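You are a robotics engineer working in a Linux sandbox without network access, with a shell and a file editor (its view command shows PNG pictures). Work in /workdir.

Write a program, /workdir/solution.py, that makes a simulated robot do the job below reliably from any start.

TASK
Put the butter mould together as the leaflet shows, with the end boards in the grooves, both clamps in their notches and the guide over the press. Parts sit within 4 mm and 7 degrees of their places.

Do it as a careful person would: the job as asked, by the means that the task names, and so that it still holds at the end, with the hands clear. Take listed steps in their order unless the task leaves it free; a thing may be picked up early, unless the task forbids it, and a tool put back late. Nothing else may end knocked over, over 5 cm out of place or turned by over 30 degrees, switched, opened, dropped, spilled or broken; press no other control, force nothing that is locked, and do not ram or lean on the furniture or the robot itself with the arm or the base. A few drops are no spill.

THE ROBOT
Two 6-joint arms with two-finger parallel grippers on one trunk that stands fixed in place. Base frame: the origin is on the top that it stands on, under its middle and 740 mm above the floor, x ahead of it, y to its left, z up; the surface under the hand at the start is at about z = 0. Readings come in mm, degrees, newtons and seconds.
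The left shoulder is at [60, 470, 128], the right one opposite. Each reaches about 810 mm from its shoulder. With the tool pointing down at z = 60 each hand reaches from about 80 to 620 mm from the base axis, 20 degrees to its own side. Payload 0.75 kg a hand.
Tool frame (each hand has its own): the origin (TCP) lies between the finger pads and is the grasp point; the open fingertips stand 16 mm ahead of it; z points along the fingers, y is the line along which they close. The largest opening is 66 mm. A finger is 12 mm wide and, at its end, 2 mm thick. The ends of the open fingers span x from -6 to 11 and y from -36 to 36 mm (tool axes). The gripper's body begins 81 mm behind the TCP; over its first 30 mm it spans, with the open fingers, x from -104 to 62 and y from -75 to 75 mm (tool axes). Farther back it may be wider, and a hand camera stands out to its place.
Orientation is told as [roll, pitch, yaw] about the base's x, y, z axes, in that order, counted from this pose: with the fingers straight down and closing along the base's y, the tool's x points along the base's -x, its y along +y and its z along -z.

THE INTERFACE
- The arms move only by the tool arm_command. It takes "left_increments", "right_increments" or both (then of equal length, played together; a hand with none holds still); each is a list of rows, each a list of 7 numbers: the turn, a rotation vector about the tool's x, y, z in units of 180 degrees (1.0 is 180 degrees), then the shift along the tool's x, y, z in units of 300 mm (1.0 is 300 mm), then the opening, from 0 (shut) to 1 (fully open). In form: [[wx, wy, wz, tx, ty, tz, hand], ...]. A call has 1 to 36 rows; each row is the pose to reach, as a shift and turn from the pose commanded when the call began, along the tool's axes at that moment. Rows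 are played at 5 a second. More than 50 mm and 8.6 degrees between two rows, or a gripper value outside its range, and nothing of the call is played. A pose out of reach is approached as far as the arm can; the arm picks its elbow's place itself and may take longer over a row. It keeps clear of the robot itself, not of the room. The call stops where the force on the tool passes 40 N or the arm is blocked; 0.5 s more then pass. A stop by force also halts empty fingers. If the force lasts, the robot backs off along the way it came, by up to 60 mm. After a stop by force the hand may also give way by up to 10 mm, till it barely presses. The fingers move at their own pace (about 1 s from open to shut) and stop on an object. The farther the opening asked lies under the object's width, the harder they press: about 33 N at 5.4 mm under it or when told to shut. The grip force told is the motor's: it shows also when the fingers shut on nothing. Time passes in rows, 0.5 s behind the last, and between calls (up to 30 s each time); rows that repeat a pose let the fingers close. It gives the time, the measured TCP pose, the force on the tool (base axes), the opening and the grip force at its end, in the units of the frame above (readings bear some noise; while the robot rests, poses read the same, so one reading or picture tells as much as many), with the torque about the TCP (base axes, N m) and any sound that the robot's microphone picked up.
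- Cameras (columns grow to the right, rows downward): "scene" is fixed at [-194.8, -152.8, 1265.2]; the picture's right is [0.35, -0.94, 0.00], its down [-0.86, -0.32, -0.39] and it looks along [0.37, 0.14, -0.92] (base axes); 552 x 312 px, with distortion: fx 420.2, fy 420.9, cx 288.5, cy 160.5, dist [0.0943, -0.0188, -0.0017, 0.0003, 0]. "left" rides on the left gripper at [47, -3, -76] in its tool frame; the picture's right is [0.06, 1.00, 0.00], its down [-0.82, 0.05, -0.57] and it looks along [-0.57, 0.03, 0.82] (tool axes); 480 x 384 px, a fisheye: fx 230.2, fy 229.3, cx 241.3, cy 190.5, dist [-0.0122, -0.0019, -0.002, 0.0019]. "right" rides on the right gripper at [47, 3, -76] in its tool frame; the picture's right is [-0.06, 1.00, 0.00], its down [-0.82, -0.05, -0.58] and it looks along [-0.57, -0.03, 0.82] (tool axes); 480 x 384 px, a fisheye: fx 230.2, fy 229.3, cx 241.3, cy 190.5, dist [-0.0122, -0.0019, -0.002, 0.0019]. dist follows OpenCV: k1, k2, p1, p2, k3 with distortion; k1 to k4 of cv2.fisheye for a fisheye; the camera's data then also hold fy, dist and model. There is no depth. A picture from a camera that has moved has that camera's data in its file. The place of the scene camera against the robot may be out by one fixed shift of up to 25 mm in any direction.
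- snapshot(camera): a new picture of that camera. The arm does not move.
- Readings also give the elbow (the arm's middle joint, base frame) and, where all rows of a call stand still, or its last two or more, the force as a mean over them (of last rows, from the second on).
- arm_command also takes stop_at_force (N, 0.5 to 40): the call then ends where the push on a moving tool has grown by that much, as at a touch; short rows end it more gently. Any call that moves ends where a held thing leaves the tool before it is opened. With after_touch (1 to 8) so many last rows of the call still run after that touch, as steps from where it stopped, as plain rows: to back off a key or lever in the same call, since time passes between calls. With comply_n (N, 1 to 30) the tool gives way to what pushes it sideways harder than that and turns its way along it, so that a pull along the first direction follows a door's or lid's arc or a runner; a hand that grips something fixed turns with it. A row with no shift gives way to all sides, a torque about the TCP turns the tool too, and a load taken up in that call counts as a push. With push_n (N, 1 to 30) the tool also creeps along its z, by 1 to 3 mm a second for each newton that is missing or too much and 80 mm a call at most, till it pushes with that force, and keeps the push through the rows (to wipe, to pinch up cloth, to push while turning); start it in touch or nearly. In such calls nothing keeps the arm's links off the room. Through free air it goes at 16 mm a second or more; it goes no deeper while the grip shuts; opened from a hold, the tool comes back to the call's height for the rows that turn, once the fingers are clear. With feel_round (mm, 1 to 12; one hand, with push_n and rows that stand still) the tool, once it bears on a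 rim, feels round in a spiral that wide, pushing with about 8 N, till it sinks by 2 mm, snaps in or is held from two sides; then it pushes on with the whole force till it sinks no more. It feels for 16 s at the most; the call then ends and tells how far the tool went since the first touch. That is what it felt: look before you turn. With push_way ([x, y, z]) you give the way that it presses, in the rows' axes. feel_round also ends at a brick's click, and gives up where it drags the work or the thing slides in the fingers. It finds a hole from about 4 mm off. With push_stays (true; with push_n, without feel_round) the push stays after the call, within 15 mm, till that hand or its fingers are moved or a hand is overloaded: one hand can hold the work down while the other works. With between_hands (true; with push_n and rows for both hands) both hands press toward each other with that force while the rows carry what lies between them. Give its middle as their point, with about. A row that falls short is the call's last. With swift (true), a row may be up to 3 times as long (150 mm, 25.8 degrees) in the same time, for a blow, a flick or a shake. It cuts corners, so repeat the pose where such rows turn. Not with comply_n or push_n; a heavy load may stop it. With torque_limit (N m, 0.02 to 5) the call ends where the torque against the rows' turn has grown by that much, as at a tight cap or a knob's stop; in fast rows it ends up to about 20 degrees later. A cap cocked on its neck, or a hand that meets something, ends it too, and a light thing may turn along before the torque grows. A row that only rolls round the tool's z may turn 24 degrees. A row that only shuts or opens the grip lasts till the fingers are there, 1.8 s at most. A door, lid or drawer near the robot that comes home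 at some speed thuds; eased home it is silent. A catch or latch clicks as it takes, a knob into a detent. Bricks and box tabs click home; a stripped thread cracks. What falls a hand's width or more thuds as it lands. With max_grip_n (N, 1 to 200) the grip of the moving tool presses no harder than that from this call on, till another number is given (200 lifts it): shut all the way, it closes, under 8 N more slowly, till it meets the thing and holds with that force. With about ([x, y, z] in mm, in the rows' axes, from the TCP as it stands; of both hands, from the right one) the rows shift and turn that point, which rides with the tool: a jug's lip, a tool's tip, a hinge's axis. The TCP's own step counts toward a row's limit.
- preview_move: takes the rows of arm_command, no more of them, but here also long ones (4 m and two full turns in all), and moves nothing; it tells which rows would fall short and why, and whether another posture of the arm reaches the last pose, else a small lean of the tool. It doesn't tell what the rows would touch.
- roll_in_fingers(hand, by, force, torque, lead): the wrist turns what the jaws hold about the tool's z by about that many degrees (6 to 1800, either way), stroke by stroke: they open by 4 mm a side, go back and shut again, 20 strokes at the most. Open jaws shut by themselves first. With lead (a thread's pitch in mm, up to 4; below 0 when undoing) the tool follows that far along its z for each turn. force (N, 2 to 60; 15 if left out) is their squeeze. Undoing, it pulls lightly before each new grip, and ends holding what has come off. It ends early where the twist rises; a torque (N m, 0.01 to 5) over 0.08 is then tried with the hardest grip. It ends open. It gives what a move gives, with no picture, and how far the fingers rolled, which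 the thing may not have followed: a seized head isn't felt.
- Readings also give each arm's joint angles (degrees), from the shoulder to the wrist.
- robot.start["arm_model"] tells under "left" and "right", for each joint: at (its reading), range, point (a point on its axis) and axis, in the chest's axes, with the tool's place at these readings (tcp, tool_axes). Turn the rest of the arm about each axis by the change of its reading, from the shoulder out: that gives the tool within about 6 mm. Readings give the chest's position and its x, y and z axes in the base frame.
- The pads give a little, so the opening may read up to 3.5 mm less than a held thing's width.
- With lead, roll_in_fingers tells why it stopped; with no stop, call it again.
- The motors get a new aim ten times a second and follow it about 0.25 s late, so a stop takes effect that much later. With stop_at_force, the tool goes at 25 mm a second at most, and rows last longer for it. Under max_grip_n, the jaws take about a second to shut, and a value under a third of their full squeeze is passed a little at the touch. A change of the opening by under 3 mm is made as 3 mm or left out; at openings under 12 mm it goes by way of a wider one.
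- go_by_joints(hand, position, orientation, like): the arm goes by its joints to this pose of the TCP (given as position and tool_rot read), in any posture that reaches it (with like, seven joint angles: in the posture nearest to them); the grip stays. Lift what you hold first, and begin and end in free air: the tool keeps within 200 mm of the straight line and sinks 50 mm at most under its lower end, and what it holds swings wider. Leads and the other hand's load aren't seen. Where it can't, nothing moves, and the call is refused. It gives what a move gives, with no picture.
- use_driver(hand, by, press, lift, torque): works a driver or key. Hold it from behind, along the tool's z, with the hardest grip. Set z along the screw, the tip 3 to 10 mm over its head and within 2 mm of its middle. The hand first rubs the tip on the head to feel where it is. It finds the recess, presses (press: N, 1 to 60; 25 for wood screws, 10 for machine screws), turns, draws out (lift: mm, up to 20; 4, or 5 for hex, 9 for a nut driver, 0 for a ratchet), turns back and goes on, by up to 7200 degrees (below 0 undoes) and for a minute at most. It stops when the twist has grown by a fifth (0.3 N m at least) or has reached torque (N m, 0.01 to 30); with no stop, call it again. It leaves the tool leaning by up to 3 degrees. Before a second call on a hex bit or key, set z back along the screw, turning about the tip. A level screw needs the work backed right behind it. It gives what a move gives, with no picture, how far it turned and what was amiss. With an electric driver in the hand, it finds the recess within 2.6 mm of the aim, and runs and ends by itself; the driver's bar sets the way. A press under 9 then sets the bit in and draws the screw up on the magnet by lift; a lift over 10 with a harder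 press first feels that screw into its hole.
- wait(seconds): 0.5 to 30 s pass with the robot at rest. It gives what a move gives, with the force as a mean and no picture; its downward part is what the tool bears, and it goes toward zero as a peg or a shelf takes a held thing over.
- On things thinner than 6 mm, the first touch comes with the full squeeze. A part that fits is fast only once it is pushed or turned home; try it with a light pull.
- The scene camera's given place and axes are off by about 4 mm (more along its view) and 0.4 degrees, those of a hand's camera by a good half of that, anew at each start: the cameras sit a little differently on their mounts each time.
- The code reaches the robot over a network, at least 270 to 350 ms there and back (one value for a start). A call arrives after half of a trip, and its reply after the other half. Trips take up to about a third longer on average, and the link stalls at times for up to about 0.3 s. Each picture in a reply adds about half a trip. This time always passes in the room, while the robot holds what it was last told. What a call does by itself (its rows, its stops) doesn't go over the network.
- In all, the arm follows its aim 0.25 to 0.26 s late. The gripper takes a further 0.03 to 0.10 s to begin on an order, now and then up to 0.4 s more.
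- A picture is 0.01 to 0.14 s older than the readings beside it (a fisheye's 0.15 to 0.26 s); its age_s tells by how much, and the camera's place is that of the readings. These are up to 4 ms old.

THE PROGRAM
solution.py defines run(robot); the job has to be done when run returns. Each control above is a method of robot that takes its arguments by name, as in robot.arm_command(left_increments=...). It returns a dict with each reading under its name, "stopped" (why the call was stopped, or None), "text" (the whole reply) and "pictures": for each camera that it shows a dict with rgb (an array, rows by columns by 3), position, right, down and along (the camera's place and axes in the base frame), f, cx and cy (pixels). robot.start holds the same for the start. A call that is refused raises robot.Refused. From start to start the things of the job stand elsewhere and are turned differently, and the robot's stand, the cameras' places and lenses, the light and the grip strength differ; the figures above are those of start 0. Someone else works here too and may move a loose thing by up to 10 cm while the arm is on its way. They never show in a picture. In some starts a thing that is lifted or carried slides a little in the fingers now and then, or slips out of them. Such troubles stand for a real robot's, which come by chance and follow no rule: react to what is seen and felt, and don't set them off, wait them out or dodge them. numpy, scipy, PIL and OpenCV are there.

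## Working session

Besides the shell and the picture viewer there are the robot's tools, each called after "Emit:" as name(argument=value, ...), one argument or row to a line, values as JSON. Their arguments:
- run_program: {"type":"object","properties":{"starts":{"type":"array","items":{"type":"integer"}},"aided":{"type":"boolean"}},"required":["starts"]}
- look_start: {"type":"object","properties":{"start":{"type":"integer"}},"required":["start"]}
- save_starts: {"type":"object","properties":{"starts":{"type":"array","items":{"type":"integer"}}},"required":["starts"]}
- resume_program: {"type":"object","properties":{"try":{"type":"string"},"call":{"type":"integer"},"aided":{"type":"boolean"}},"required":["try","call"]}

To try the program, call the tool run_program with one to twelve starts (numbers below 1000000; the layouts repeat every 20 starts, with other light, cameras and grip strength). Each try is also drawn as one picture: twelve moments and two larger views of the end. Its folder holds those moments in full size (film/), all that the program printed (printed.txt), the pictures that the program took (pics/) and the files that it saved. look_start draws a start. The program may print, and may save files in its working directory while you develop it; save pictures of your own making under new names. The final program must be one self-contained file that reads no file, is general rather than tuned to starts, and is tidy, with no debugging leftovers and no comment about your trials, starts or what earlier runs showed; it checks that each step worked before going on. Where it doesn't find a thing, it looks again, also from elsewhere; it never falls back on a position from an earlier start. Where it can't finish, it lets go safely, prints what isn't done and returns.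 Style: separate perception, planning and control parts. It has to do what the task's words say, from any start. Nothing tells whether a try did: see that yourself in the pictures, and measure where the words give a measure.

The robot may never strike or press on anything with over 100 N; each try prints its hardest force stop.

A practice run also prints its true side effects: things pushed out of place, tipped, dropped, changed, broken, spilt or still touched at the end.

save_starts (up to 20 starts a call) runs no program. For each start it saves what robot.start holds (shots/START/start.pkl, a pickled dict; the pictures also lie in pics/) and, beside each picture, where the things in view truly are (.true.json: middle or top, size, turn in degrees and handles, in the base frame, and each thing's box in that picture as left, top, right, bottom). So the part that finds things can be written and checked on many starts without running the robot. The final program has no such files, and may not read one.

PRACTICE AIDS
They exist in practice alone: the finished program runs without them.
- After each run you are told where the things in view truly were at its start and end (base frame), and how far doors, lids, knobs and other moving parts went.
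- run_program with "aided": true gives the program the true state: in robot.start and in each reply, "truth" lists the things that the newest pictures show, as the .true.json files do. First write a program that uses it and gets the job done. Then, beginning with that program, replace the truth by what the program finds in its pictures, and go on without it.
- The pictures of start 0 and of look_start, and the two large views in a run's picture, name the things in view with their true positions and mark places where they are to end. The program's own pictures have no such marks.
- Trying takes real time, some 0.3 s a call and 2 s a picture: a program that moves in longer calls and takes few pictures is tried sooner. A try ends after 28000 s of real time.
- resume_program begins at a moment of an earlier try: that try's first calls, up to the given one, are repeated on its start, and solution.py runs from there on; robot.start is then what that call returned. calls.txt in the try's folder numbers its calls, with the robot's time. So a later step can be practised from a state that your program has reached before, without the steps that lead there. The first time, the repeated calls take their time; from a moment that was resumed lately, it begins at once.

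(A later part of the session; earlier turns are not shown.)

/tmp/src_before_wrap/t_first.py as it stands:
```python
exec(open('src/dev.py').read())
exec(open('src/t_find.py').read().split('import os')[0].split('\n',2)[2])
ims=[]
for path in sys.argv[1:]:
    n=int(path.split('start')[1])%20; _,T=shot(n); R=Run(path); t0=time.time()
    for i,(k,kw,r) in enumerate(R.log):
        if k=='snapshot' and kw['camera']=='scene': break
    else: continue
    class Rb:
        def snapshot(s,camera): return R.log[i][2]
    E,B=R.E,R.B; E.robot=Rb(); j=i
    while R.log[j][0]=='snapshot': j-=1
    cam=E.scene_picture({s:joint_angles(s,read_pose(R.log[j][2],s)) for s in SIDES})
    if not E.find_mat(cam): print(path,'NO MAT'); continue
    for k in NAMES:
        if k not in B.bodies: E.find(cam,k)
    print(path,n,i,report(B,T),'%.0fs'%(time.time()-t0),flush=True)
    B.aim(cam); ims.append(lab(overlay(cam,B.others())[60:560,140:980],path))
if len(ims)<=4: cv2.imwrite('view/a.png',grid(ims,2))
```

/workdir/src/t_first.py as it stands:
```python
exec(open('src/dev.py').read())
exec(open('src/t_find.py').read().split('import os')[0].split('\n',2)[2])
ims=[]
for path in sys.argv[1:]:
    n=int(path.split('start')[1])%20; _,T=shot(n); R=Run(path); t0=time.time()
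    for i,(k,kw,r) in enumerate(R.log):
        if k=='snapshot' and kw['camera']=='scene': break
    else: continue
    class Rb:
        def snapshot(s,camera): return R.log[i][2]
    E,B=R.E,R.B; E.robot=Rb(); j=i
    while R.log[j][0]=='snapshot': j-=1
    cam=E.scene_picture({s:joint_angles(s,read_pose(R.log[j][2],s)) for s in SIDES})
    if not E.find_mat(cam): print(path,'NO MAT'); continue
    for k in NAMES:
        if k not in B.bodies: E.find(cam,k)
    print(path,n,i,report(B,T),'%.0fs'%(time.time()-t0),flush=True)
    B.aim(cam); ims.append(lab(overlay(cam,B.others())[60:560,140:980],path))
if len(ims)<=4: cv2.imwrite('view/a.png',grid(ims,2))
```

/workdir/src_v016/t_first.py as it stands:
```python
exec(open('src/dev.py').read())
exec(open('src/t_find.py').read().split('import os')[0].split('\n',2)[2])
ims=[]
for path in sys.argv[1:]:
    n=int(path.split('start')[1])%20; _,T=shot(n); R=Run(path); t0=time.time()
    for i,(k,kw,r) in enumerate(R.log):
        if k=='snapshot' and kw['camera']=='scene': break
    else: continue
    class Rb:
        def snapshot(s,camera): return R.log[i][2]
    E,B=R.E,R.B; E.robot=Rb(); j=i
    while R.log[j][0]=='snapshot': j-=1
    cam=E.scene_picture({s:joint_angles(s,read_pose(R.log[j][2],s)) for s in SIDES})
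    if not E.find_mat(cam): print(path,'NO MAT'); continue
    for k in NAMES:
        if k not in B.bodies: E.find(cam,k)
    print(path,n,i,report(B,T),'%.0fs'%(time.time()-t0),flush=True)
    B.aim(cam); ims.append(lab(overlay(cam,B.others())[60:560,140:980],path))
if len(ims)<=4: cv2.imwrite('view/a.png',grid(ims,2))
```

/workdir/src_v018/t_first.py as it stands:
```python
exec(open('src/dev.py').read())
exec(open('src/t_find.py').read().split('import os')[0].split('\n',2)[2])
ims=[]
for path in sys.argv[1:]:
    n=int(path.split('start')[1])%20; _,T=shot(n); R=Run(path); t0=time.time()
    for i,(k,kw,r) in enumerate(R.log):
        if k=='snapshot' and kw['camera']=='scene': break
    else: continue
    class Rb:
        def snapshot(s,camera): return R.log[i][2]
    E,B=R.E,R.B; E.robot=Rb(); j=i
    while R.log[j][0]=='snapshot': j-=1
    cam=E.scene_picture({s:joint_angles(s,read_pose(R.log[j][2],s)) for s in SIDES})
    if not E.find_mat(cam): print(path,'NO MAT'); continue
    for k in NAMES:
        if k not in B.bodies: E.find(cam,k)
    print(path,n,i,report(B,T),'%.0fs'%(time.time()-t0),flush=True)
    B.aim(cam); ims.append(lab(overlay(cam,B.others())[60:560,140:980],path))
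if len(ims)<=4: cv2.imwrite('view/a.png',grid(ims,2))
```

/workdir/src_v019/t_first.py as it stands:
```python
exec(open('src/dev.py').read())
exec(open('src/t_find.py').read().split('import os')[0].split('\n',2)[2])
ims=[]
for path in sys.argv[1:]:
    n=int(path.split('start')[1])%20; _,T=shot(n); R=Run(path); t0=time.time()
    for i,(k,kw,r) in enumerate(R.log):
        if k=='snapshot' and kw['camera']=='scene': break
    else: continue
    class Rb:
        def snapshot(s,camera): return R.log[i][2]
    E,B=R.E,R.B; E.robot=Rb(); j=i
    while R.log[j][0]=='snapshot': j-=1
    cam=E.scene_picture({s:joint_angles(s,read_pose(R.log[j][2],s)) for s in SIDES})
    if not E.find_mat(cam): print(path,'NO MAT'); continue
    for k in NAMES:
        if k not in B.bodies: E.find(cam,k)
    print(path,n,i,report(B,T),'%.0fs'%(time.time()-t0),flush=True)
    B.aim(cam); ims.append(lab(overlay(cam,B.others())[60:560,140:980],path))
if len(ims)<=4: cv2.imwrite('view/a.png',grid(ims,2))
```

```bash
cd /workdir; export OMP_NUM_THREADS=1; timeout 500 python3 src/t_first.py 019_start100 019_start103 2>&1 | tail -40
```

```text
019_start100 0 3 mat[-16.   9.] 0.3 b:1/1 c:2/1 c:2/1 p:5/1 g:3/1 20s
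019_start103 3 3 mat[11. -2.] 0.0 b:3/1 c:2/1 c:2/0 p:44/-11L g:1/0 19s
```

```bash
cd /workdir; cat src/t_first.py; cat src/p5_eyes.py
```

```text
exec(open('src/dev.py').read())
exec(open('src/t_find.py').read().split('import os')[0].split('\n',2)[2])
ims=[]
for path in sys.argv[1:]:
    n=int(path.split('start')[1])%20; _,T=shot(n); R=Run(path); t0=time.time()
    for i,(k,kw,r) in enumerate(R.log):
        if k=='snapshot' and kw['camera']=='scene': break
    else: continue
    class Rb:
        def snapshot(s,camera): return R.log[i][2]
    E,B=R.E,R.B; E.robot=Rb(); j=i
    while R.log[j][0]=='snapshot': j-=1
    cam=E.scene_picture({s:joint_angles(s,read_pose(R.log[j][2],s)) for s in SIDES})
    if not E.find_mat(cam): print(path,'NO MAT'); continue
    for k in NAMES:
        if k not in B.bodies: E.find(cam,k)
    print(path,n,i,report(B,T),'%.0fs'%(time.time()-t0),flush=True)
    B.aim(cam); ims.append(lab(overlay(cam,B.others())[60:560,140:980],path))
if len(ims)<=4: cv2.imwrite('view/a.png',grid(ims,2))
# ======================================================================================
# Perception: finding the things by their colours and keeping track of them
# ======================================================================================

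def ways_to_sit(kind):
    """Poses of a part in its seat's frame: first the right one, then riding on a rim, leaning, or turned over."""
    sizes = {"side": (90, 0, 9), "clamp": (SLOT_Y, CLAMP_LEG, 8), "guide": (SLOT_Y + 7, 0, 12)}
    span, level, rim = sizes.get(kind, (50, 0, 10))
    ways = [np.eye(4), shift(z=rim)]
    if kind in ("side", "clamp", "guide"):
        slant = math.degrees(rim / span / 2)
        ways += [shift(z=level + rim / 2) @ turn("y", angle) @ shift(z=-level) for angle in (-slant, slant)]
    if kind == "side":
        ways += [shift(z=6.0) @ turn("x", angle) @ shift(z=-4.5) for angle in (-17, 17)] + [turn("z", 180)]
    if kind == "end":
        ways += [shift(x, 0, 39) @ turn("y", 90) @ pose(-SHAPES[kind].middle) for x in (-4, 0, 4)]
    if kind == "guide":
        ways.append(shift(z=GUIDE_LEG + SHAPES[kind].high[2]) @ turn("x", 180))
    return ways


class Stain:
    """Where a picture shows the colour of a kind of thing, though the known bodies would show another."""

    WOODS = [MATERIALS.index(material) for material in ("wood", "pale", "dark")]

    def __init__(self, camera, bodies, kind):
        self.camera, self.bodies, self.step = camera, bodies, 2 if camera.fisheye else 1
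        seen = tones(camera.rgb[::self.step, ::self.step])
        self.rays = camera.rays(self.step * np.indices(seen.shape[:2])[::-1].reshape(2, -1).T)
        self.depth, _, self.expected = cast(bodies, camera.frame[:3, 3], self.rays)
        self.usable = camera.usable[::self.step, ::self.step] > 0
        self.own = FELT if kind == "mat" else SHAPES[kind].material[0]
        seen, ahead = seen.reshape(-1, 3), camera.frame[0, 3] + self.depth * self.rays[:, 0]
        table = self.usable.ravel() & (self.expected == TABLE) & (ahead < MAT_AREA[1, 0])
        if table.sum() > 300:                      # the lit part of the table tells the light's strength and cast
            errors = seen[table] - PALETTE[TABLE]
            seen = seen - np.median(errors[errors[:, 0] >= np.median(errors[:, 0])], axis=0)
        self.evidence, self.most = self._evidence(seen), self._evidence(np.tile(PALETTE[self.own], (len(seen), 1)))
        self.image = cv2.resize(self.evidence, camera.usable.shape[::-1], interpolation=cv2.INTER_LINEAR)

    @staticmethod
    def _misfit(seen, material):
        """How unlike a material the tones are, allowing for shade."""
        error, vivid = seen - PALETTE[material], np.abs(PALETTE[material] - PALETTE[TABLE])
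        wooden = np.asarray(material)[..., None] < FELT
        shade = np.clip(error[:, :1], -0.7, 0.0) * np.where(wooden, Outline.SHADOW, (1, 0, 0))
        allowed = [0.3, 0.03, 0.045] + [0.0, 0.25, 0.25] * vivid + 0.15 * np.abs(shade)
        return np.minimum((((error - shade) / allowed) ** 2).sum(1) + (shade[:, 0] / 0.7) ** 2, 10.0)

    def _evidence(self, seen):
        """For every pixel: how much likelier it shows the thing than what is expected there, from -1 to 1."""
        rivals = [self._misfit(seen, self.expected)]
        rivals += [self._misfit(seen, wood) + 3.0 for wood in self.WOODS if wood != self.own]
        least = -1.0 if self.own in self.WOODS else -0.15       # much of the mat's felt is covered
        evidence = np.clip((np.min(rivals, axis=0) - self._misfit(seen, self.own)) / 4, least, 1)
        evidence = evidence.reshape(self.usable.shape) * self.usable
        return cv2.GaussianBlur(evidence.astype(np.float32), (0, 0), 0.8)

    def explained(self, body):
        """How much of the colour a body there would explain; and as a share, less what shows round the body."""
        depth = cast([body], self.camera.frame[:3, 3], self.rays)[0]
        own = (depth < cast([], self.camera.frame[:3, 3], self.rays)[0]).reshape(self.usable.shape)
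        wide, near = (cv2.dilate(own.astype(np.uint8), np.ones((size, size), np.uint8)) for size in (9, 5))
        front = (depth < self.depth).reshape(own.shape) & own
        amount, most = float(self.evidence[front].sum()), max(self.most[front].sum(), 0.4 * own.sum(), 1.0)
        ring = np.maximum(self.evidence[(wide > near) & self.usable], 0.0)
        return amount, amount / most - ring.sum() / max(len(ring), 1)


def likely_places(stain, kind, area):
    """For each way a thing may rest, the few frames in an area at which most of its colour shows."""
    shape, camera = SHAPES[kind], stain.camera
    step = 12.0 if kind == "mat" else 6.0
    spots = np.stack(np.meshgrid(*(np.arange(low, high + step, step) for low, high in area.T), [0.0]), -1)[:, :, 0]
    spots[..., 2] = cv2.medianBlur(np.rint(heights_under(stain.bodies, spots)).astype(np.uint8), 9)
    spots = spots.reshape(-1, 3)
    for mat in (body for body in stain.bodies if body.kind == "mat"):
        near = cv2.dilate(stain.image, np.ones((31, 31) if camera.fisheye else (9, 9), np.uint8))
        near = camera.sample(camera.project(spots + (0, 0, 12))[None], near)[0] > 0.3
        spots = spots[near & (apply(inverse(mat.frame), spots)[:, 0] < LEAFLET_X)]
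    skin = shape.skin[np.random.default_rng(0).permutation(len(shape.skin))[:400 if kind == "mat" else 70]]
    size, sights, places = shape.high - shape.low, unit(spots - camera.frame[:3, 3]), []
    for number, rest in enumerate(resting_poses(kind) if len(spots) else ()):
        period = 180 if kind != "side" and abs(rest[2, 2]) > 0.99 else 360
        yaws = np.arange(-24, 25, 3) if kind == "mat" else np.arange(0, period, 10)
        turned = [turn("z", yaw) @ rest for yaw in yaws]
        shares = np.array([camera.sample(camera.project(spots[:, None] + apply(frame, skin)), stain.image).mean(1)
                           for frame in turned])
        areas = np.array([np.abs(sights @ frame[:3, :3]) @ (size.prod() / size) for frame in turned])
        scores = shares * (shares > 0.1) * areas ** (1.0 if kind == "mat" else 0.5)
        for _ in range(3 if number else 4):
            way, spot = np.unravel_index(scores.argmax(), scores.shape)
            if scores[way, spot] > 0:
                places.append(pose(spots[spot]) @ turned[way])
            apart = np.linalg.norm(spots - spots[spot], axis=1)
            same = np.outer(np.abs(wrap(yaws - yaws[way], period)) < 25, apart < 20)
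            scores *= np.where(apart < 50, 0.8, 1.0) * ~same
    return places


def ways_to_rest(bodies, kind, frame):
    """A frame itself, unless the thing would be deep in another; and lowered and tilted onto what lies under it."""
    shape = SHAPES[kind]
    points, middle = apply(frame, shape.skin), apply(frame, shape.middle)
    slopes = np.column_stack([np.ones(len(points)), (points - middle)[:, :2]])
    room = points[:, 2] - heights_under(bodies, points)
    rise, along_x, along_y = linprog((1, 0, 0), -slopes, room, bounds=[(None, None), (-0.6, 0.6), (-0.6, 0.6)]).x
    settled = nudged(frame, np.array([0, 0, rise, math.atan(along_y), -math.atan(along_x), 0]), middle)
    if max(distance(frame, settled)) < 3.0:
        return [frame]
    return [frame, settled] if np.mean(room < -4.0) < 0.25 else [settled]


def places_on_mould(bodies, base, kind, free_seats):
    """Frames from which to look for a part that has fallen into a free seat, or onto the base or the mould."""
    places = [base @ SEATS[seat] @ way for seat in free_seats if kind_of(seat) == kind for way in ways_to_sit(kind)]
    for rest, yaw, aside in itertools.product(resting_poses(kind)[:2], range(0, 180, 15), range(-48, 49, 16)):
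        frame = base @ turn("z", yaw) @ shift(y=aside) @ rest
        points = apply(frame, SHAPES[kind].skin)
        places.append(shift(z=np.percentile(heights_under(bodies, points) - points[:, 2], 99)) @ frame)
    return places


def plausibility(body, others):
    """How readily a pose is believed: things mostly stand upright, and they neither hover nor sink in."""
    points = apply(body.frame, body.shape.skin)
    room = points[:, 2] - heights_under(others, points)
    sunk = -np.percentile(room[points[:, 2] < points[:, 2].min() + 1.5], 75)
    usual = np.interp(lean(body.frame), (10, 30, 130, 140), (1.0, 0.78, 0.78, 0.62))
    return usual * np.interp(max(sunk, room.min()), (2.0, 5.0), (1.0, 0.4))


def find_lens(camera, told_lens):
    """A hand camera's true pose in the tool's frame, from where the open fingers show in its picture."""
    camera.frame, fingers = told_lens, Body("fingers", np.eye(4))
    for roots in finger_points(FULL_OPENING, FINGER.skin[np.abs(FINGER.skin[:, 2] + 44) < 8]):
        camera.hide(roots, 12)
    fit = Fit(camera, told_lens[:3, 3], [fingers], block_diag(spread(2.2, 0.15), spread(0.02, 0.005)), [fingers])
    return camera.frame if fit.quality("fingers") > 0.5 else told_lens


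@dataclass(frozen=True)
class Sighting:
    """A place where a thing might be."""

    merit: float
    share: float                                   # of its edge points that were found
    cover: float                                   # how well its colour shows there
    frame: np.ndarray
    belief: tuple                                  # what would then be believed


def best_of(sightings, count):
    return sorted(sightings, key=lambda each: -each.merit)[:count]


class Eyes:
    """Takes pictures and keeps the belief in step with them."""

    MATCHED = 0.55                                 # the share of edge points that confirms a place
    SURE = 0.8                                     # with this share no other place is looked for
    PRESENT = 0.4                                  # with less a thing isn't there
    FOUND = 0.27                                   # the least product of this share and the cover of its colour
    WRONG_COLOUR = -0.45                           # with less cover the edges are those of another thing
    SURPRISE = 2.5                                 # the merit by which a less likely story has to be better
    ENOUGH = 25                                    # so many edge points must show to judge by

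    def __init__(self, robot, belief):
        self.robot, self.belief = robot, belief
        self.firm = set()                          # things confirmed by a hand's camera
        self.seated = {}                           # for each filled seat: the part in it
        self.match = {}                            # for each thing: the share of its edges in the last fit
        self.stood = {}                            # for a thing that went missing: where it last was upright
        self.mistaken = []                         # (name, middle) of sightings that a near look didn't bear out
        self.last_told = {}                        # for each hand: its pose at the last picture

    def group(self, name):
        """The things that move with this one."""
        if name == "mat":
            held = [part for part, _ in self.belief.held.values()]
            return [name] + [body.name for body in self.belief.others(name, *held)]
        mould = ["base", *self.seated.values()]
        return mould if name in mould else [name]

    def snapshot(self, name):
        return Camera(name, self.robot.snapshot(camera=name)["pictures"][name])

    def scene_picture(self, joints):
        """A new picture of the scene camera, without what the arms cover at these readings."""
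        camera = self.snapshot("scene")
        self.belief.aim(camera)
        for side in SIDES:
            for points in arm_hulls(side, joints[side]):
                if apply(inverse(camera.frame), points)[:, 2].min() > 0:
                    camera.hide(points, 2)
        return camera

    def hand_picture(self, side, told_tool, opening):
        """A new picture of a hand at rest with these readings."""
        camera = self.snapshot(side)
        camera.told = told_tool
        self.prepare(camera, opening)
        self.belief.aim(camera)
        return camera

    def prepare(self, camera, opening):
        """Leave out the hand's own fingers, and allow for the way it has come since its last picture."""
        mount = self.belief.mounts[camera.name]
        camera.frame, camera.jaws = mount.lens, (mount.lens, opening)
        for corners, _ in FINGER_PIECES:
            lines = np.linspace(corners[:, None], corners[None], 7).reshape(-1, 3)
            for points in finger_points(opening, lines):
                camera.hide(points, 4)
        mm, degrees = distance(self.last_told.get(camera.name, camera.told), camera.told)
        self.belief.fade(camera.name, 0.93 * math.exp(-mm / 150 - degrees / 60))
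        self.last_told[camera.name] = camera.told

    def find_mat(self, camera):
        """Search a picture for the mat, with the boards in its racks."""
        belief, saved = self.belief, self.belief.save()

        def attempt(frame):
            belief.put("mat", frame, spread(0.1, 0.02))
            for kind, racks in (("side", SIDE_RACKS), ("end", END_RACKS)):
                for number, rack in enumerate(racks, 1):
                    belief.put(f"{kind} {number}", frame @ rack, spread((1.0, 0.4, 0.2), (0.2, 0.05, 0.3)))
            belief.loosen(list(belief.bodies), spread((16.0, 16.0, 0.1), (0.02, 0.02, 2.0)))
            fit = belief.observe(camera, list(belief.bodies))
            merit, share = fit.quality(*belief.bodies), fit.quality("mat")
            sighting = Sighting(merit, share, 1.0, belief["mat"].frame, belief.save())
            belief.restore(saved)
            belief.aim(camera)
            return sighting

        belief.aim(camera)
        sightings = [attempt(frame) for frame in likely_places(Stain(camera, [], "mat"), "mat", MAT_AREA)]
        for count in (2, 2, 1):
            sightings = [attempt(each.frame) for each in best_of(sightings, count)]
        if not sightings or sightings[0].share < self.PRESENT:
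            return False
        belief.restore(sightings[0].belief)
        self.firm = set(belief.bodies)
        return True

    def take_stock(self, camera):
< truncated lines 266-267 >
....0, 35.0)]
        self._follow(camera, self.group("mat"), moves, self.PRESENT)
        for body in self.belief.others("mat", *self.group("base")):
            verdict = self._follow(camera, [body.name], [self.doubt_at_rest(body.name, 1.5, 1.5)], self.PRESENT)
            if not verdict.get(body.name, True) and self.match[body.name] < self.PRESENT:
                self.lose(body.name)

    def find(self, camera, name, around=None, radius=130.0):
        """Search a picture for a thing, everywhere or round a point. If it isn't found nothing changes."""
        belief, kind, group = self.belief, kind_of(name), self.group(name)
        belief.aim(camera)
        saved, others = belief.save(), belief.others(*group)
        riders = {part: inverse(belief[name].frame) @ belief[part].frame for part in group[1:]}
        area = WORK_AREA if around is None else np.clip(around[:2] + [[-radius], [radius]], *WORK_AREA)
        stain = Stain(camera, others, kind)

        def attempt(frame, least=3 * self.ENOUGH):
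            belief.put(name, frame, spread(0.2, 0.1))
            for part, place in riders.items():
                belief.attach(part, frame @ place, name, spread(0.5, 0.3))
            belief.loosen(group, self.doubt_at_rest(name, 5.0, 6.0))
            fit = belief.observe(camera, group)
            share = fit.quality(*group) * (sum(fit.shown.values()) >= least)
            amount, cover = stain.explained(belief[name])
            merit = plausibility(belief[name], belief.others(*group)) * share ** (5 if camera.fisheye else 2) * amount
            sighting = Sighting(merit, share, cover, belief[name].frame, belief.save())
            belief.restore(saved)
            belief.aim(camera)
            return sighting

        frames = [way for frame in likely_places(stain, kind, area) for way in ways_to_rest(others, kind, frame)]
        sightings = [attempt(frame) for frame in frames]
        if name in belief.bodies:
            sightings.append(attempt(belief[name].frame, self.ENOUGH))
        sightings += [attempt(each.frame) for each in best_of(sightings, 3) if each.share < 0.9]
        sightings = [each for each in sightings if each.share > self.MATCHED and each.share * each.cover > self.FOUND]
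        for middle in (middle for other, middle in self.mistaken if other == name and not camera.fisheye):
            sightings = [each for each in sightings if math.dist(apply(each.frame, SHAPES[kind].middle), middle) > 25]
        if sightings:
            self._adopt(name, best_of(sightings, 1)[0], saved)
        return bool(sightings)

    def find_on_mould(self, camera, name):
        """Wood hardly shows on wood: search a near picture of the mould for a fallen part by its edges."""
        belief, kind, mould = self.belief, kind_of(name), self.group("base")
        belief.aim(camera)
        saved, others = belief.save(), belief.others(name)
        stain, bare = Stain(camera, others, kind), agreement(camera, [belief[part] for part in mould], others)

        def attempt(frame):
            belief.put(name, frame, spread((4.0, 4.0, 2.0), (3.0, 3.0, 5.0)))
            share = belief.observe(camera, [name]).quality(name)
            merit = agreement(camera, [belief[part] for part in (name, *mould)], belief.others()) - bare
            sighting = Sighting(merit, share, stain.explained(belief[name])[1], belief[name].frame, belief.save())
            belief.restore(saved)
            belief.aim(camera)
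            return sighting

        frames = places_on_mould(others, belief["base"].frame, kind, set(SEATS) - set(self.seated))
        sightings = [attempt(frame) for frame in frames if stain.explained(Body(name, frame))[1] > -0.35]
        for count in (8, 4, 2):
            best = best_of([each for each in sightings if each.cover > -0.15], count)
            sightings += [attempt(each.frame @ turn("z", angle)) for each in best for angle in (0, 180)]
        sightings = [each for each in sightings if each.merit > 15 and each.share > self.MATCHED and each.cover > -0.15]
        if sightings:
            self._adopt(name, best_of(sightings, 1)[0], saved)
        return bool(sightings)

    def _adopt(self, name, sighting, before):
        """Believe a sighting from now on."""
        belief, group = self.belief, self.group(name)
        self.match[name] = sighting.share
        self._note_standing(name)
        belief.restore(sighting.belief)
        belief.loosen(group, self.doubt_at_rest(name, 2.0, 2.0))
        self.firm -= set(group)
        if len(group) == 1:
            self._choose_symmetry(belief[name], before[0].get(name))

    def make_sure(self, camera, name, verdict, sure=SURE):
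        """Whether a thing is where a near picture has just been searched for it; unless it fits well, try anew."""
        if verdict.get(name) and (self.match.get(name, 0.0) > sure or len(self.group(name)) > 1):
            return True
        if self.find(camera, name, self.belief[name].middle, 45.0):
            return True
        stain = Stain(camera, self.belief.others(*self.group(name)), kind_of(name))
        return bool(verdict.get(name)) and stain.explained(self.belief[name])[1] > self.WRONG_COLOUR

    def _note_standing(self, name):
        if name in self.belief.bodies and lean(self.belief[name].frame) < 30:
            self.stood[name] = self.belief[name].middle

    def _choose_symmetry(self, body, before):
        """Of the frames in which a part looks the same, keep the one nearest to its earlier frame.

        An end board even looks the same both ways up; when it falls over, its foot stays nearer to where it stood.
        """
        if body.kind == "end" and body.name in self.stood:
            if body.frame[:3, 2] @ (unit((body.middle - self.stood[body.name]) * (1, 1, 0)) + (0, 0, 1)) < 0:
                body.frame = body.frame @ pose(body.shape.middle) @ turn("y", 180) @ pose(-body.shape.middle)
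        if before is not None:
            frames = [body.frame @ half for half in half_turns(body.kind)]
            body.frame = min(frames, key=lambda frame: distance(before, frame)[1])

    def doubt_at_rest(self, name, mm, degrees):
        """A thing that stands or lies flat on a level surface can only slide and turn; otherwise it may also lean."""
        body = self.belief[name]
        if len(self.group(name)) == 1:
            points = apply(body.frame, body.shape.skin)
            feet = points[points[:, 2] < points[:, 2].min() + 8.0][::2]
            around = feet[:, None] + [(-6, -6, 0), (-6, 6, 0), (6, -6, 0), (6, 6, 0)]
            floor = heights_under(self.belief.others(name), around)
            level = np.ptp(floor) <= 2.0 and abs(feet[:, 2].min() - floor.mean()) <= 4.0
            if not level or abs(wrap(lean(body.frame), 90)) > 3.0:
                return spread((mm, mm, 0.5 * mm), (0.7 * degrees, 0.7 * degrees, degrees))
        return spread((mm, mm, 0.06 * mm), (0.03 * degrees, 0.03 * degrees, degrees))

    def track(self, camera, wanted=None):
        """Update the belief from a hand's picture, above all about a wanted thing and about what is held.

        Returns, for each thing that should show well in it, whether it is where it is believed to be.
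        """
        belief = self.belief
        belief.aim(camera)
        held = belief.held.get(camera.name, [None])[0]
        for body in belief.others("mat", *self.seated.values()):
            belief.loosen(self.group(body.name), spread((0.1, 0.1, 0.02), (0.01, 0.01, 0.06)))
        self._confine(0.85)
        shown = {body.name: Outline(camera, body, belief.others(), 60).count for body in belief.others(held)}
        names = [name for name in shown if shown[name] >= 6]
        target = [name for name in self.group(wanted) if name in names]
        verdict = self._anchor(camera, [name for name in names if name in self.firm and name not in target])
        if held:
            verdict.update(self._follow(camera, [held], self._slides(camera, held)))
        if target:
            moves = [self.doubt_at_rest(self.group(wanted)[0], mm, 0.7 * mm) for mm in (0.3, 3.0, 10.0)]
            verdict.update(self._follow(camera, target, moves))
        for name in names:
            if name not in self.firm and name not in target and shown[name] >= 40:
                verdict.update(self._follow(camera, [name], [self.doubt_at_rest(name, 1.5, 1.5)]))
        belief.aim(camera)
        return verdict

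    def shows_mould(self, verdict):
        """Whether what track() has told agrees with the believed place of the mould."""
        return np.mean([verdict[name] for name in self.group("base") if name in verdict] or [1.0]) > 0.3

    def _slides(self, camera, name):
        """How a held thing may have moved in the fingers: hardly, by a slide, or by a turn about their tips."""
        tool = camera.frame @ inverse(self.belief.mounts[camera.name].lens)
        roll = 2.0 if kind_of(name) in ("press", "guide") else 0.1
        link = lever(self.belief[name].middle - apply(tool, (3.0, 0.0, FINGERTIP - 6.0)))
        moves = (((0.3, 0.05, 0.3), (roll / 4, 0.3, 0.05)),
                 ((3.5, 0.2, 5.0), (roll, 4.0, roll)),
                 ((2.0, 0.2, 2.0), (roll, 10.0, roll)))
        return [link @ spread(mm, degrees, tool) @ link.T for mm, degrees in moves]

    def _judge(self, fit, names):
        return {name: fit.quality(name) > self.MATCHED for name in names if fit.shown[name] >= self.ENOUGH}

    def _anchor(self, camera, names):
        """Fix the camera by the things that are known well, leaving out those that don't match."""
        belief, saved = self.belief, self.belief.save()
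        if not names:
            return {}
        fit = belief.observe(camera, names)
        verdict = self._judge(fit, names)
        if all(verdict.values()):
            return verdict
        best = (0.0, saved)
        good = [name for name in names if verdict.get(name, True)]
        for subset, widened in ((good, False), (names, True), (["mat"], True)):
            belief.restore(saved)
            if widened:
                belief.unsettle(camera.name, spread(6.0, 2.5))
            if subset and set(subset) <= set(names):
                fit = belief.observe(camera, subset)
                if fit.quality(*subset) > self.MATCHED and fit.merit - self.SURPRISE * widened > best[0]:
                    best = (fit.merit - self.SURPRISE * widened, belief.save())
                    verdict.update(self._judge(fit, subset))
        belief.restore(best[1])
        return verdict

    def _follow(self, camera, names, moves, least=MATCHED):
        """Fit things that may have moved together, under each allowance for that, and keep the best fit."""
        belief, saved, fits = self.belief, self.belief.save(), []
        for rank, move in enumerate(moves):
            if rank < 2 or max(fit.quality(*names) for _, fit, _ in fits) < self.SURE:
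                belief.loosen(self.group(names[0]), move)
                fit = belief.observe(camera, names)
                fits.append((fit.merit - self.SURPRISE * rank, fit, belief.save()))
                belief.restore(saved)
        _, fit, fitted = max(fits, key=lambda each: each[0])
        self.match[names[0]] = fit.quality(*names)
        if sum(fit.shown.values()) < self.ENOUGH:
            return {}
        if fit.quality(*names) < least:
            return {name: False for name in names}
        belief.restore(fitted)
        if camera.fisheye and sum(fit.shown.values()) > 2 * self.ENOUGH:
            self.firm.update(names)
        return {names[0]: True, **self._judge(fit, names)}

    def examine(self, camera, seat):
        """Try in a picture each way in which the part of a seat may sit.

        Returns the merit of each, and the best share of edges found; None if the part doesn't show.
        """
        belief, saved, fits = self.belief, self.belief.save(), []
        name, place = self.seated[seat], self.belief["base"].frame @ SEATS[seat]
        belief.loosen(self.group("base"), self.doubt_at_rest("base", 0.5, 0.3))
        loosened = belief.save()
        for number, way in enumerate(ways_to_sit(kind_of(seat))):
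            doubt = spread((1.2, 1.2, 0.8), (2.5, 0.8, 1.0), place) if number else 2 * self._play(name, place)
            belief.attach(name, place @ way, "base", doubt)
            fits.append(belief.observe(camera, [name]))
            belief.restore(loosened)
        belief.restore(saved)
        belief.aim(camera)
        if fits[0].shown[name] < self.ENOUGH:
            return None
        return np.array([fit.merit for fit in fits]), max(fit.quality(name) for fit in fits)

    # ---- what the hands do to the things

    def grab(self, side, name, tool, hold):
        """The fingers have shut on a thing, drawing it to their middle."""
        belief = self.belief
        grip = inverse(tool) @ belief[name].frame
        belief.held[side] = (name, inverse(belief.mounts[side].lens) @ shift(y=-(grip @ hold)[1, 3]) @ grip)
        roll = 1.5 if kind_of(name) in ("press", "guide") else 0.4
        belief.put(name, belief[name].frame, spread((1.0, 0.8, 1.0), (roll, 1.0, 0.8), tool))
        self.mistaken = []

    def release(self, side, tool):
        """The fingers have let go of their thing, which stays about where it was."""
        belief = self.belief
        name, grip = belief.held.pop(side)
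        belief.put(name, tool @ belief.mounts[side].lens @ grip, spread(2.0, 2.0))
        self.firm.discard(name)

    def lose(self, name):
        """A thing has slipped out of the fingers or left its seat, and may be anywhere."""
        self.belief.held = {side: held for side, held in self.belief.held.items() if held[0] != name}
        self.firm.discard(name)
        self._note_standing(name)
        del self.belief.bodies[name]

    def seat(self, name, seat, frame):
        """A part has gone into its seat, and from now on moves with the mould."""
        self.belief.attach(name, frame, "base", self._play(name, frame))
        self.seated[seat] = name
        self.firm.add(name)

    def disturb(self):
        """Allow that a touch has shifted the mould, and the parts within their play."""
        self.belief.loosen(self.group("base"), spread((1.0, 1.0, 0.05), (0.03, 0.03, 0.6)))
        self._confine(0.6)

    @staticmethod
    def _play(name, frame):
        """How far a part can move in its seat."""
        loose = 2.5 if kind_of(name) in ("press", "guide") else 1.0
        return loose * spread((0.4, 0.45, 0.25), (0.6, 0.2, 0.35), frame)

    def _confine(self, kept):
        """Seated parts move within their play: keep only a share of what was seen of them."""
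        for seat, name in self.seated.items():
            place = self.belief["base"].frame @ SEATS[seat]
            if place[:3, 0] @ self.belief[name].frame[:3, 0] < 0:
                place = place @ turn("z", 180)
            self.belief.attach(name, place, "base", self._play(name, place), kept)
```

```bash
cd /workdir; head -30 runs/019_start103/trace.txt; cat runs/019_start103/printed.txt | head; cat src/p6_arm.py
```

```text
    #1 l n22 at[319.3 451.7 238.4] miss[-0.7  1.7  0.4][-0.9  0.  -0.2] F[ 7.1 -0.1  4.3] w65.9
    #2 r n15 at[ 318.5 -450.5  239. ] miss[-1.5 -0.5  1. ][ 0.7 -0.3  0.2] F[6.4 0.2 3.2] w65.9
== find base scene #4 True 3s q0.98 [-128.1   15.5   20.1] lean 3 
== find clamp 1 scene #4 True 3s q0.87 [  63.5 -187.1   29.9] lean 0 
== find clamp 2 scene #4 True 2s q0.81 [  65.6 -298.2   18.9] lean 0 
== find press scene #4 True 3s q0.96 [114.3 210.8  60.3] lean 2 
== find guide scene #4 True 6s q0.85 [93.4 32.4 24.7] lean 0 
    #5 r n20 at[243.2 -24.8 202.6] miss[-2.   1.5 -7.5][-1.4 -0.5 -0. ] F[ -4.1 -10.   -3.5] w65.9
  #6 v0 t40 r 1.2s d[10.8  2.  -0.2]   |base <0.95> 
    #7 r n20 at[ 319.7 -449.8  241.3] miss[-0.3  0.2  3.3][ 1.2 -1.2 -0.3] F[7.1 0.3 3.1] w65.9
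    #8 l n19 at[237.4  46.7 207.2] miss[-5.1 -1.3 -5. ][ 0.9 -0.4 -0.2] F[-4.1  9.4 -2.1] w65.9
  #9 v1 t52 l 1.4s d[12.6 -1.   2. ]   |base <0.98> 
== move_base []
    #10 l n9 at[167.1   9.1  87.9] miss[-1.2 -2.2  1.8][-0.3 -0.5  0. ] F[-0.5 -2.4  3.7] w65.9
  #11 v2 t58 l 0.5s d[-1.3  1.6  0.2]   |base <0.94> 
== shift_base []
== take ['base']
    #12 l n4 at[170.4  10.2  63.6] miss[2.4 0.5 0.1][-0.1 -0.3  0.1] F[ 0.1 -1.   3.1] w30.0
  #13 v3 t60 l 0.4s d[-0.3  0.2 -0.1]   |base <0.96> 
    #14 l n1 at[168.3   9.5  58.2] miss[ 0.2 -0.2 -1.3][ 0.1 -0.2 -0.1] F[0.5 1.6 2.6] w30.0
    #15 l n3 at[168.2   9.6  41.3] miss[-0.3 -0.1  0.2][ 0.1 -0.2 -0.2] F[-0.1 -1.6  4.1] w30.0
    #16 opening 0 -> 18.1 f33.4 at[168.5   9.8  40.9]
    #17 l n4 at[168.3  12.7  50.7] miss[-1.   3.2 -7.5][1.2 0.4 0.1] F[  0.5  -0.2 -10.4] w18.1
    #18 l n2 at[169.5  10.1  54.3] miss[ 0.2  0.6 -3.8][0.3 0.2 0.1] F[ 0.7 -4.4 -9.4] w18.1
    #19 l n6T at[187.6  -6.8  59.8] miss[-0.4  0.1  1.7][-0.  -0.   0.1] F[-2.3 11.3 -5.1] w18.1
    #20 l n6T at[207.8 -22.3  60.2] miss[0.7 1.  2. ][-0.1  0.2  0.1] F[-3.8 13.4 -5.4] w18.1
    #21 l n7T at[208.3 -25.   47.4] miss[ 0.7 -2.7  6.3][-0.8  0.   0.2] F[ 1.  -2.3  2. ] w18.1
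    #23 opening 27 -> 27.0 f0.1 at[207.9 -25.6  48.6]
    #24 l n7 at[208.  -26.2 100.4] miss[ 0.1 -0.6  3.7][-0.4 -0.1  0. ] F[ 0.2 -1.5 -5.1] w27.0
    #25 l n27 at[317.7 448.4 243.3] miss[-2.3 -1.6  5.3][-1.6 -1.3  0. ] F[ 6.  -0.4  2.2] w65.9
The mould is put together.
# ======================================================================================
# Control: moving a soft arm
# ======================================================================================

class Trouble(Exception):
    """A step didn't work out; what is said tells why."""


def read_pose(reply, side):
    rotation = Rotation.from_euler("xyz", reply[side + "_tool_rot"], degrees=True).as_matrix()
    return pose(reply[side + "_position"], rotation) @ DOWN


class Arm:
    """Moves one arm to true poses.

    A joint stops short of its command by its friction, so the command leads in the way the joint is
    going. What is still missing after a move through free air is added to the next commands.
    """

    FRICTION = np.array([0.18, 0.75, 0.2, 0.1, 0.15, 0.18])
    SMALLEST = np.array([0.07, 0.3, 0.12, 0.12, 0.12, 0.12])
    BLOCKED = 14.0                                 # N upward; friction alone reads less

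    def __init__(self, robot, side, mount):
        self.robot, self.side, self.mount = robot, side, mount
        self.opening, self.lead, self.sag = FULL_OPENING, np.zeros(6), np.zeros(6)
        self._read(robot.start)
        self.command = tool_pose(side, self.joints)

    @property
    def tool(self):
        return self.mount.tool(self.joints)

    def _read(self, reply):
        self.told, self.width = read_pose(reply, self.side), reply[self.side + "_grip_width"]
        self.joints, self.load = joint_angles(self.side, self.told), reply[self.side + "_wrist_force"][2]

    def _play(self, poses):
        """Command the poses, one a row. If the robot ends the call early, its command is where it stands."""
        for first in range(0, len(poses), 36):
            steps = [inverse(self.command) @ each for each in poses[first:first + 36]]
            rows = [[*Rotation.from_matrix(step[:3, :3]).as_rotvec() / np.pi, *step[:3, 3] / 300,
                     self.opening / FULL_OPENING] for step in steps]
            try:
                reply = self.robot.arm_command(**{self.side + "_increments": np.array(rows).tolist()})
            except self.robot.Refused as refusal:
                raise Trouble(f"the {self.side} arm refused to move: {refusal}") from refusal
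            self._read(reply)
            self.command = poses[first:first + 36][-1]
            if reply["stopped"] or "out of reach" in reply["text"]:
                self.command, self.lead = tool_pose(self.side, self.joints - self.sag), np.zeros(6)
                raise Trouble(f"the {self.side} arm was stopped: {reply['stopped'] or 'out of reach'}")

    def follow(self, path, touching=False):
        """Pass through joint positions, a row for each."""
        poses, previous = [], self.joints
        moving = np.abs(np.array(path) - self.joints).max(0) > self.SMALLEST
        for joints in path:
            change = np.where(moving, joints - previous, 0.0)
            self.lead = np.clip(self.lead + change / 0.08, -1.0, 1.0)
            last = poses[-1] if poses else self.command
            goal = tool_pose(self.side, joints + self.lead * self.FRICTION - self.sag)
            mm, degrees = distance(last, goal)
            poses += between(last, goal, int(max(mm / 48, degrees / 8.3)) + 1)
            previous = joints
        far = np.abs(path[-1] - self.joints).max() > 3.0
        self._play(poses + 2 * poses[-1:])
        if (not touching and self.load < self.BLOCKED) or self.tool[2, 3] < self.mount.tool(path[-1])[2, 3] - 1.0:
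            self.sag = np.clip(self.sag + (0.8 if far else 0.5) * (self.joints - path[-1]), -3.0, 3.0)

    def line(self, start, goal, step):
        """Joint positions along a straight way between two tool poses."""
        mm, degrees = distance(start, goal)
        return [self.mount.joints(each) for each in between(start, goal, int(max(mm / step, 5 * degrees / step)) + 1)]

    def move(self, goal, step=8.0, touching=False):
        """Go straight to a tool pose, at so many mm a row."""
        path = self.line(self.tool, goal, step)
        if min(map(slack, path)) < min(-4.0, slack(self.joints) - 0.5):
            raise Trouble(f"the {self.side} arm can't reach there")
        self.follow(path, touching)

    def raised(self, tool, height):
        """The tool pose that much higher, drawn in toward the shoulder as far as the arm needs."""
        inward = unit((shoulder(self.side) - tool[:3, 3]) * (1, 1, 0))
        for way in range(0, 200, 4):
            higher = pose(way * inward + (0, 0, height)) @ tool
            joints = self.mount.joints(higher)
            if joints[2] > 26 and joints[4] < 121:
                break
        return higher

    def travel(self, goal, cruise, step=40.0):
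        """Go to a tool pose by way of a height: up, across by the joints, and down."""
        ends = []
        for tool in (self.tool, goal):
            rise = max(cruise - tool[2, 3], 0.0)
            ends.append([self.mount.joints(self.raised(tool, rise * k / 6) if k and rise else tool) for k in range(7)])
        corners = np.array([self.joints] + ends[0][1:] + ends[1][::-1])
        speeds = np.array([9.0, 9.0, 9.0, 6.0, 6.0, 5.2])
        length = np.concatenate([[0.0], np.cumsum(np.linalg.norm(np.diff(corners, axis=0) * speeds, axis=1) + 1e-6)])
        count = int(length[-1] / step) + 3
        pace = np.minimum(np.minimum(np.arange(count) + 1.0, count - np.arange(count)), 3.0)
        way = np.cumsum(pace) / pace.sum() * length[-1]
        self.follow(list(np.array([np.interp(way, length, column) for column in corners.T]).T))

    def relax(self):
        """Stop pressing on whatever the tool touches."""
        self.lead = np.zeros(6)
        goal = tool_pose(self.side, self.joints - self.sag)
        self._play(between(self.command, goal, int(distance(self.command, goal)[0] / 10) + 1))

    def set_opening(self, opening):
        """Open or shut the fingers, and wait till they are there."""
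        rows = 2 + int(abs(opening - self.width) / 13)
        self.opening = opening
        self._play([self.command] * rows)
```

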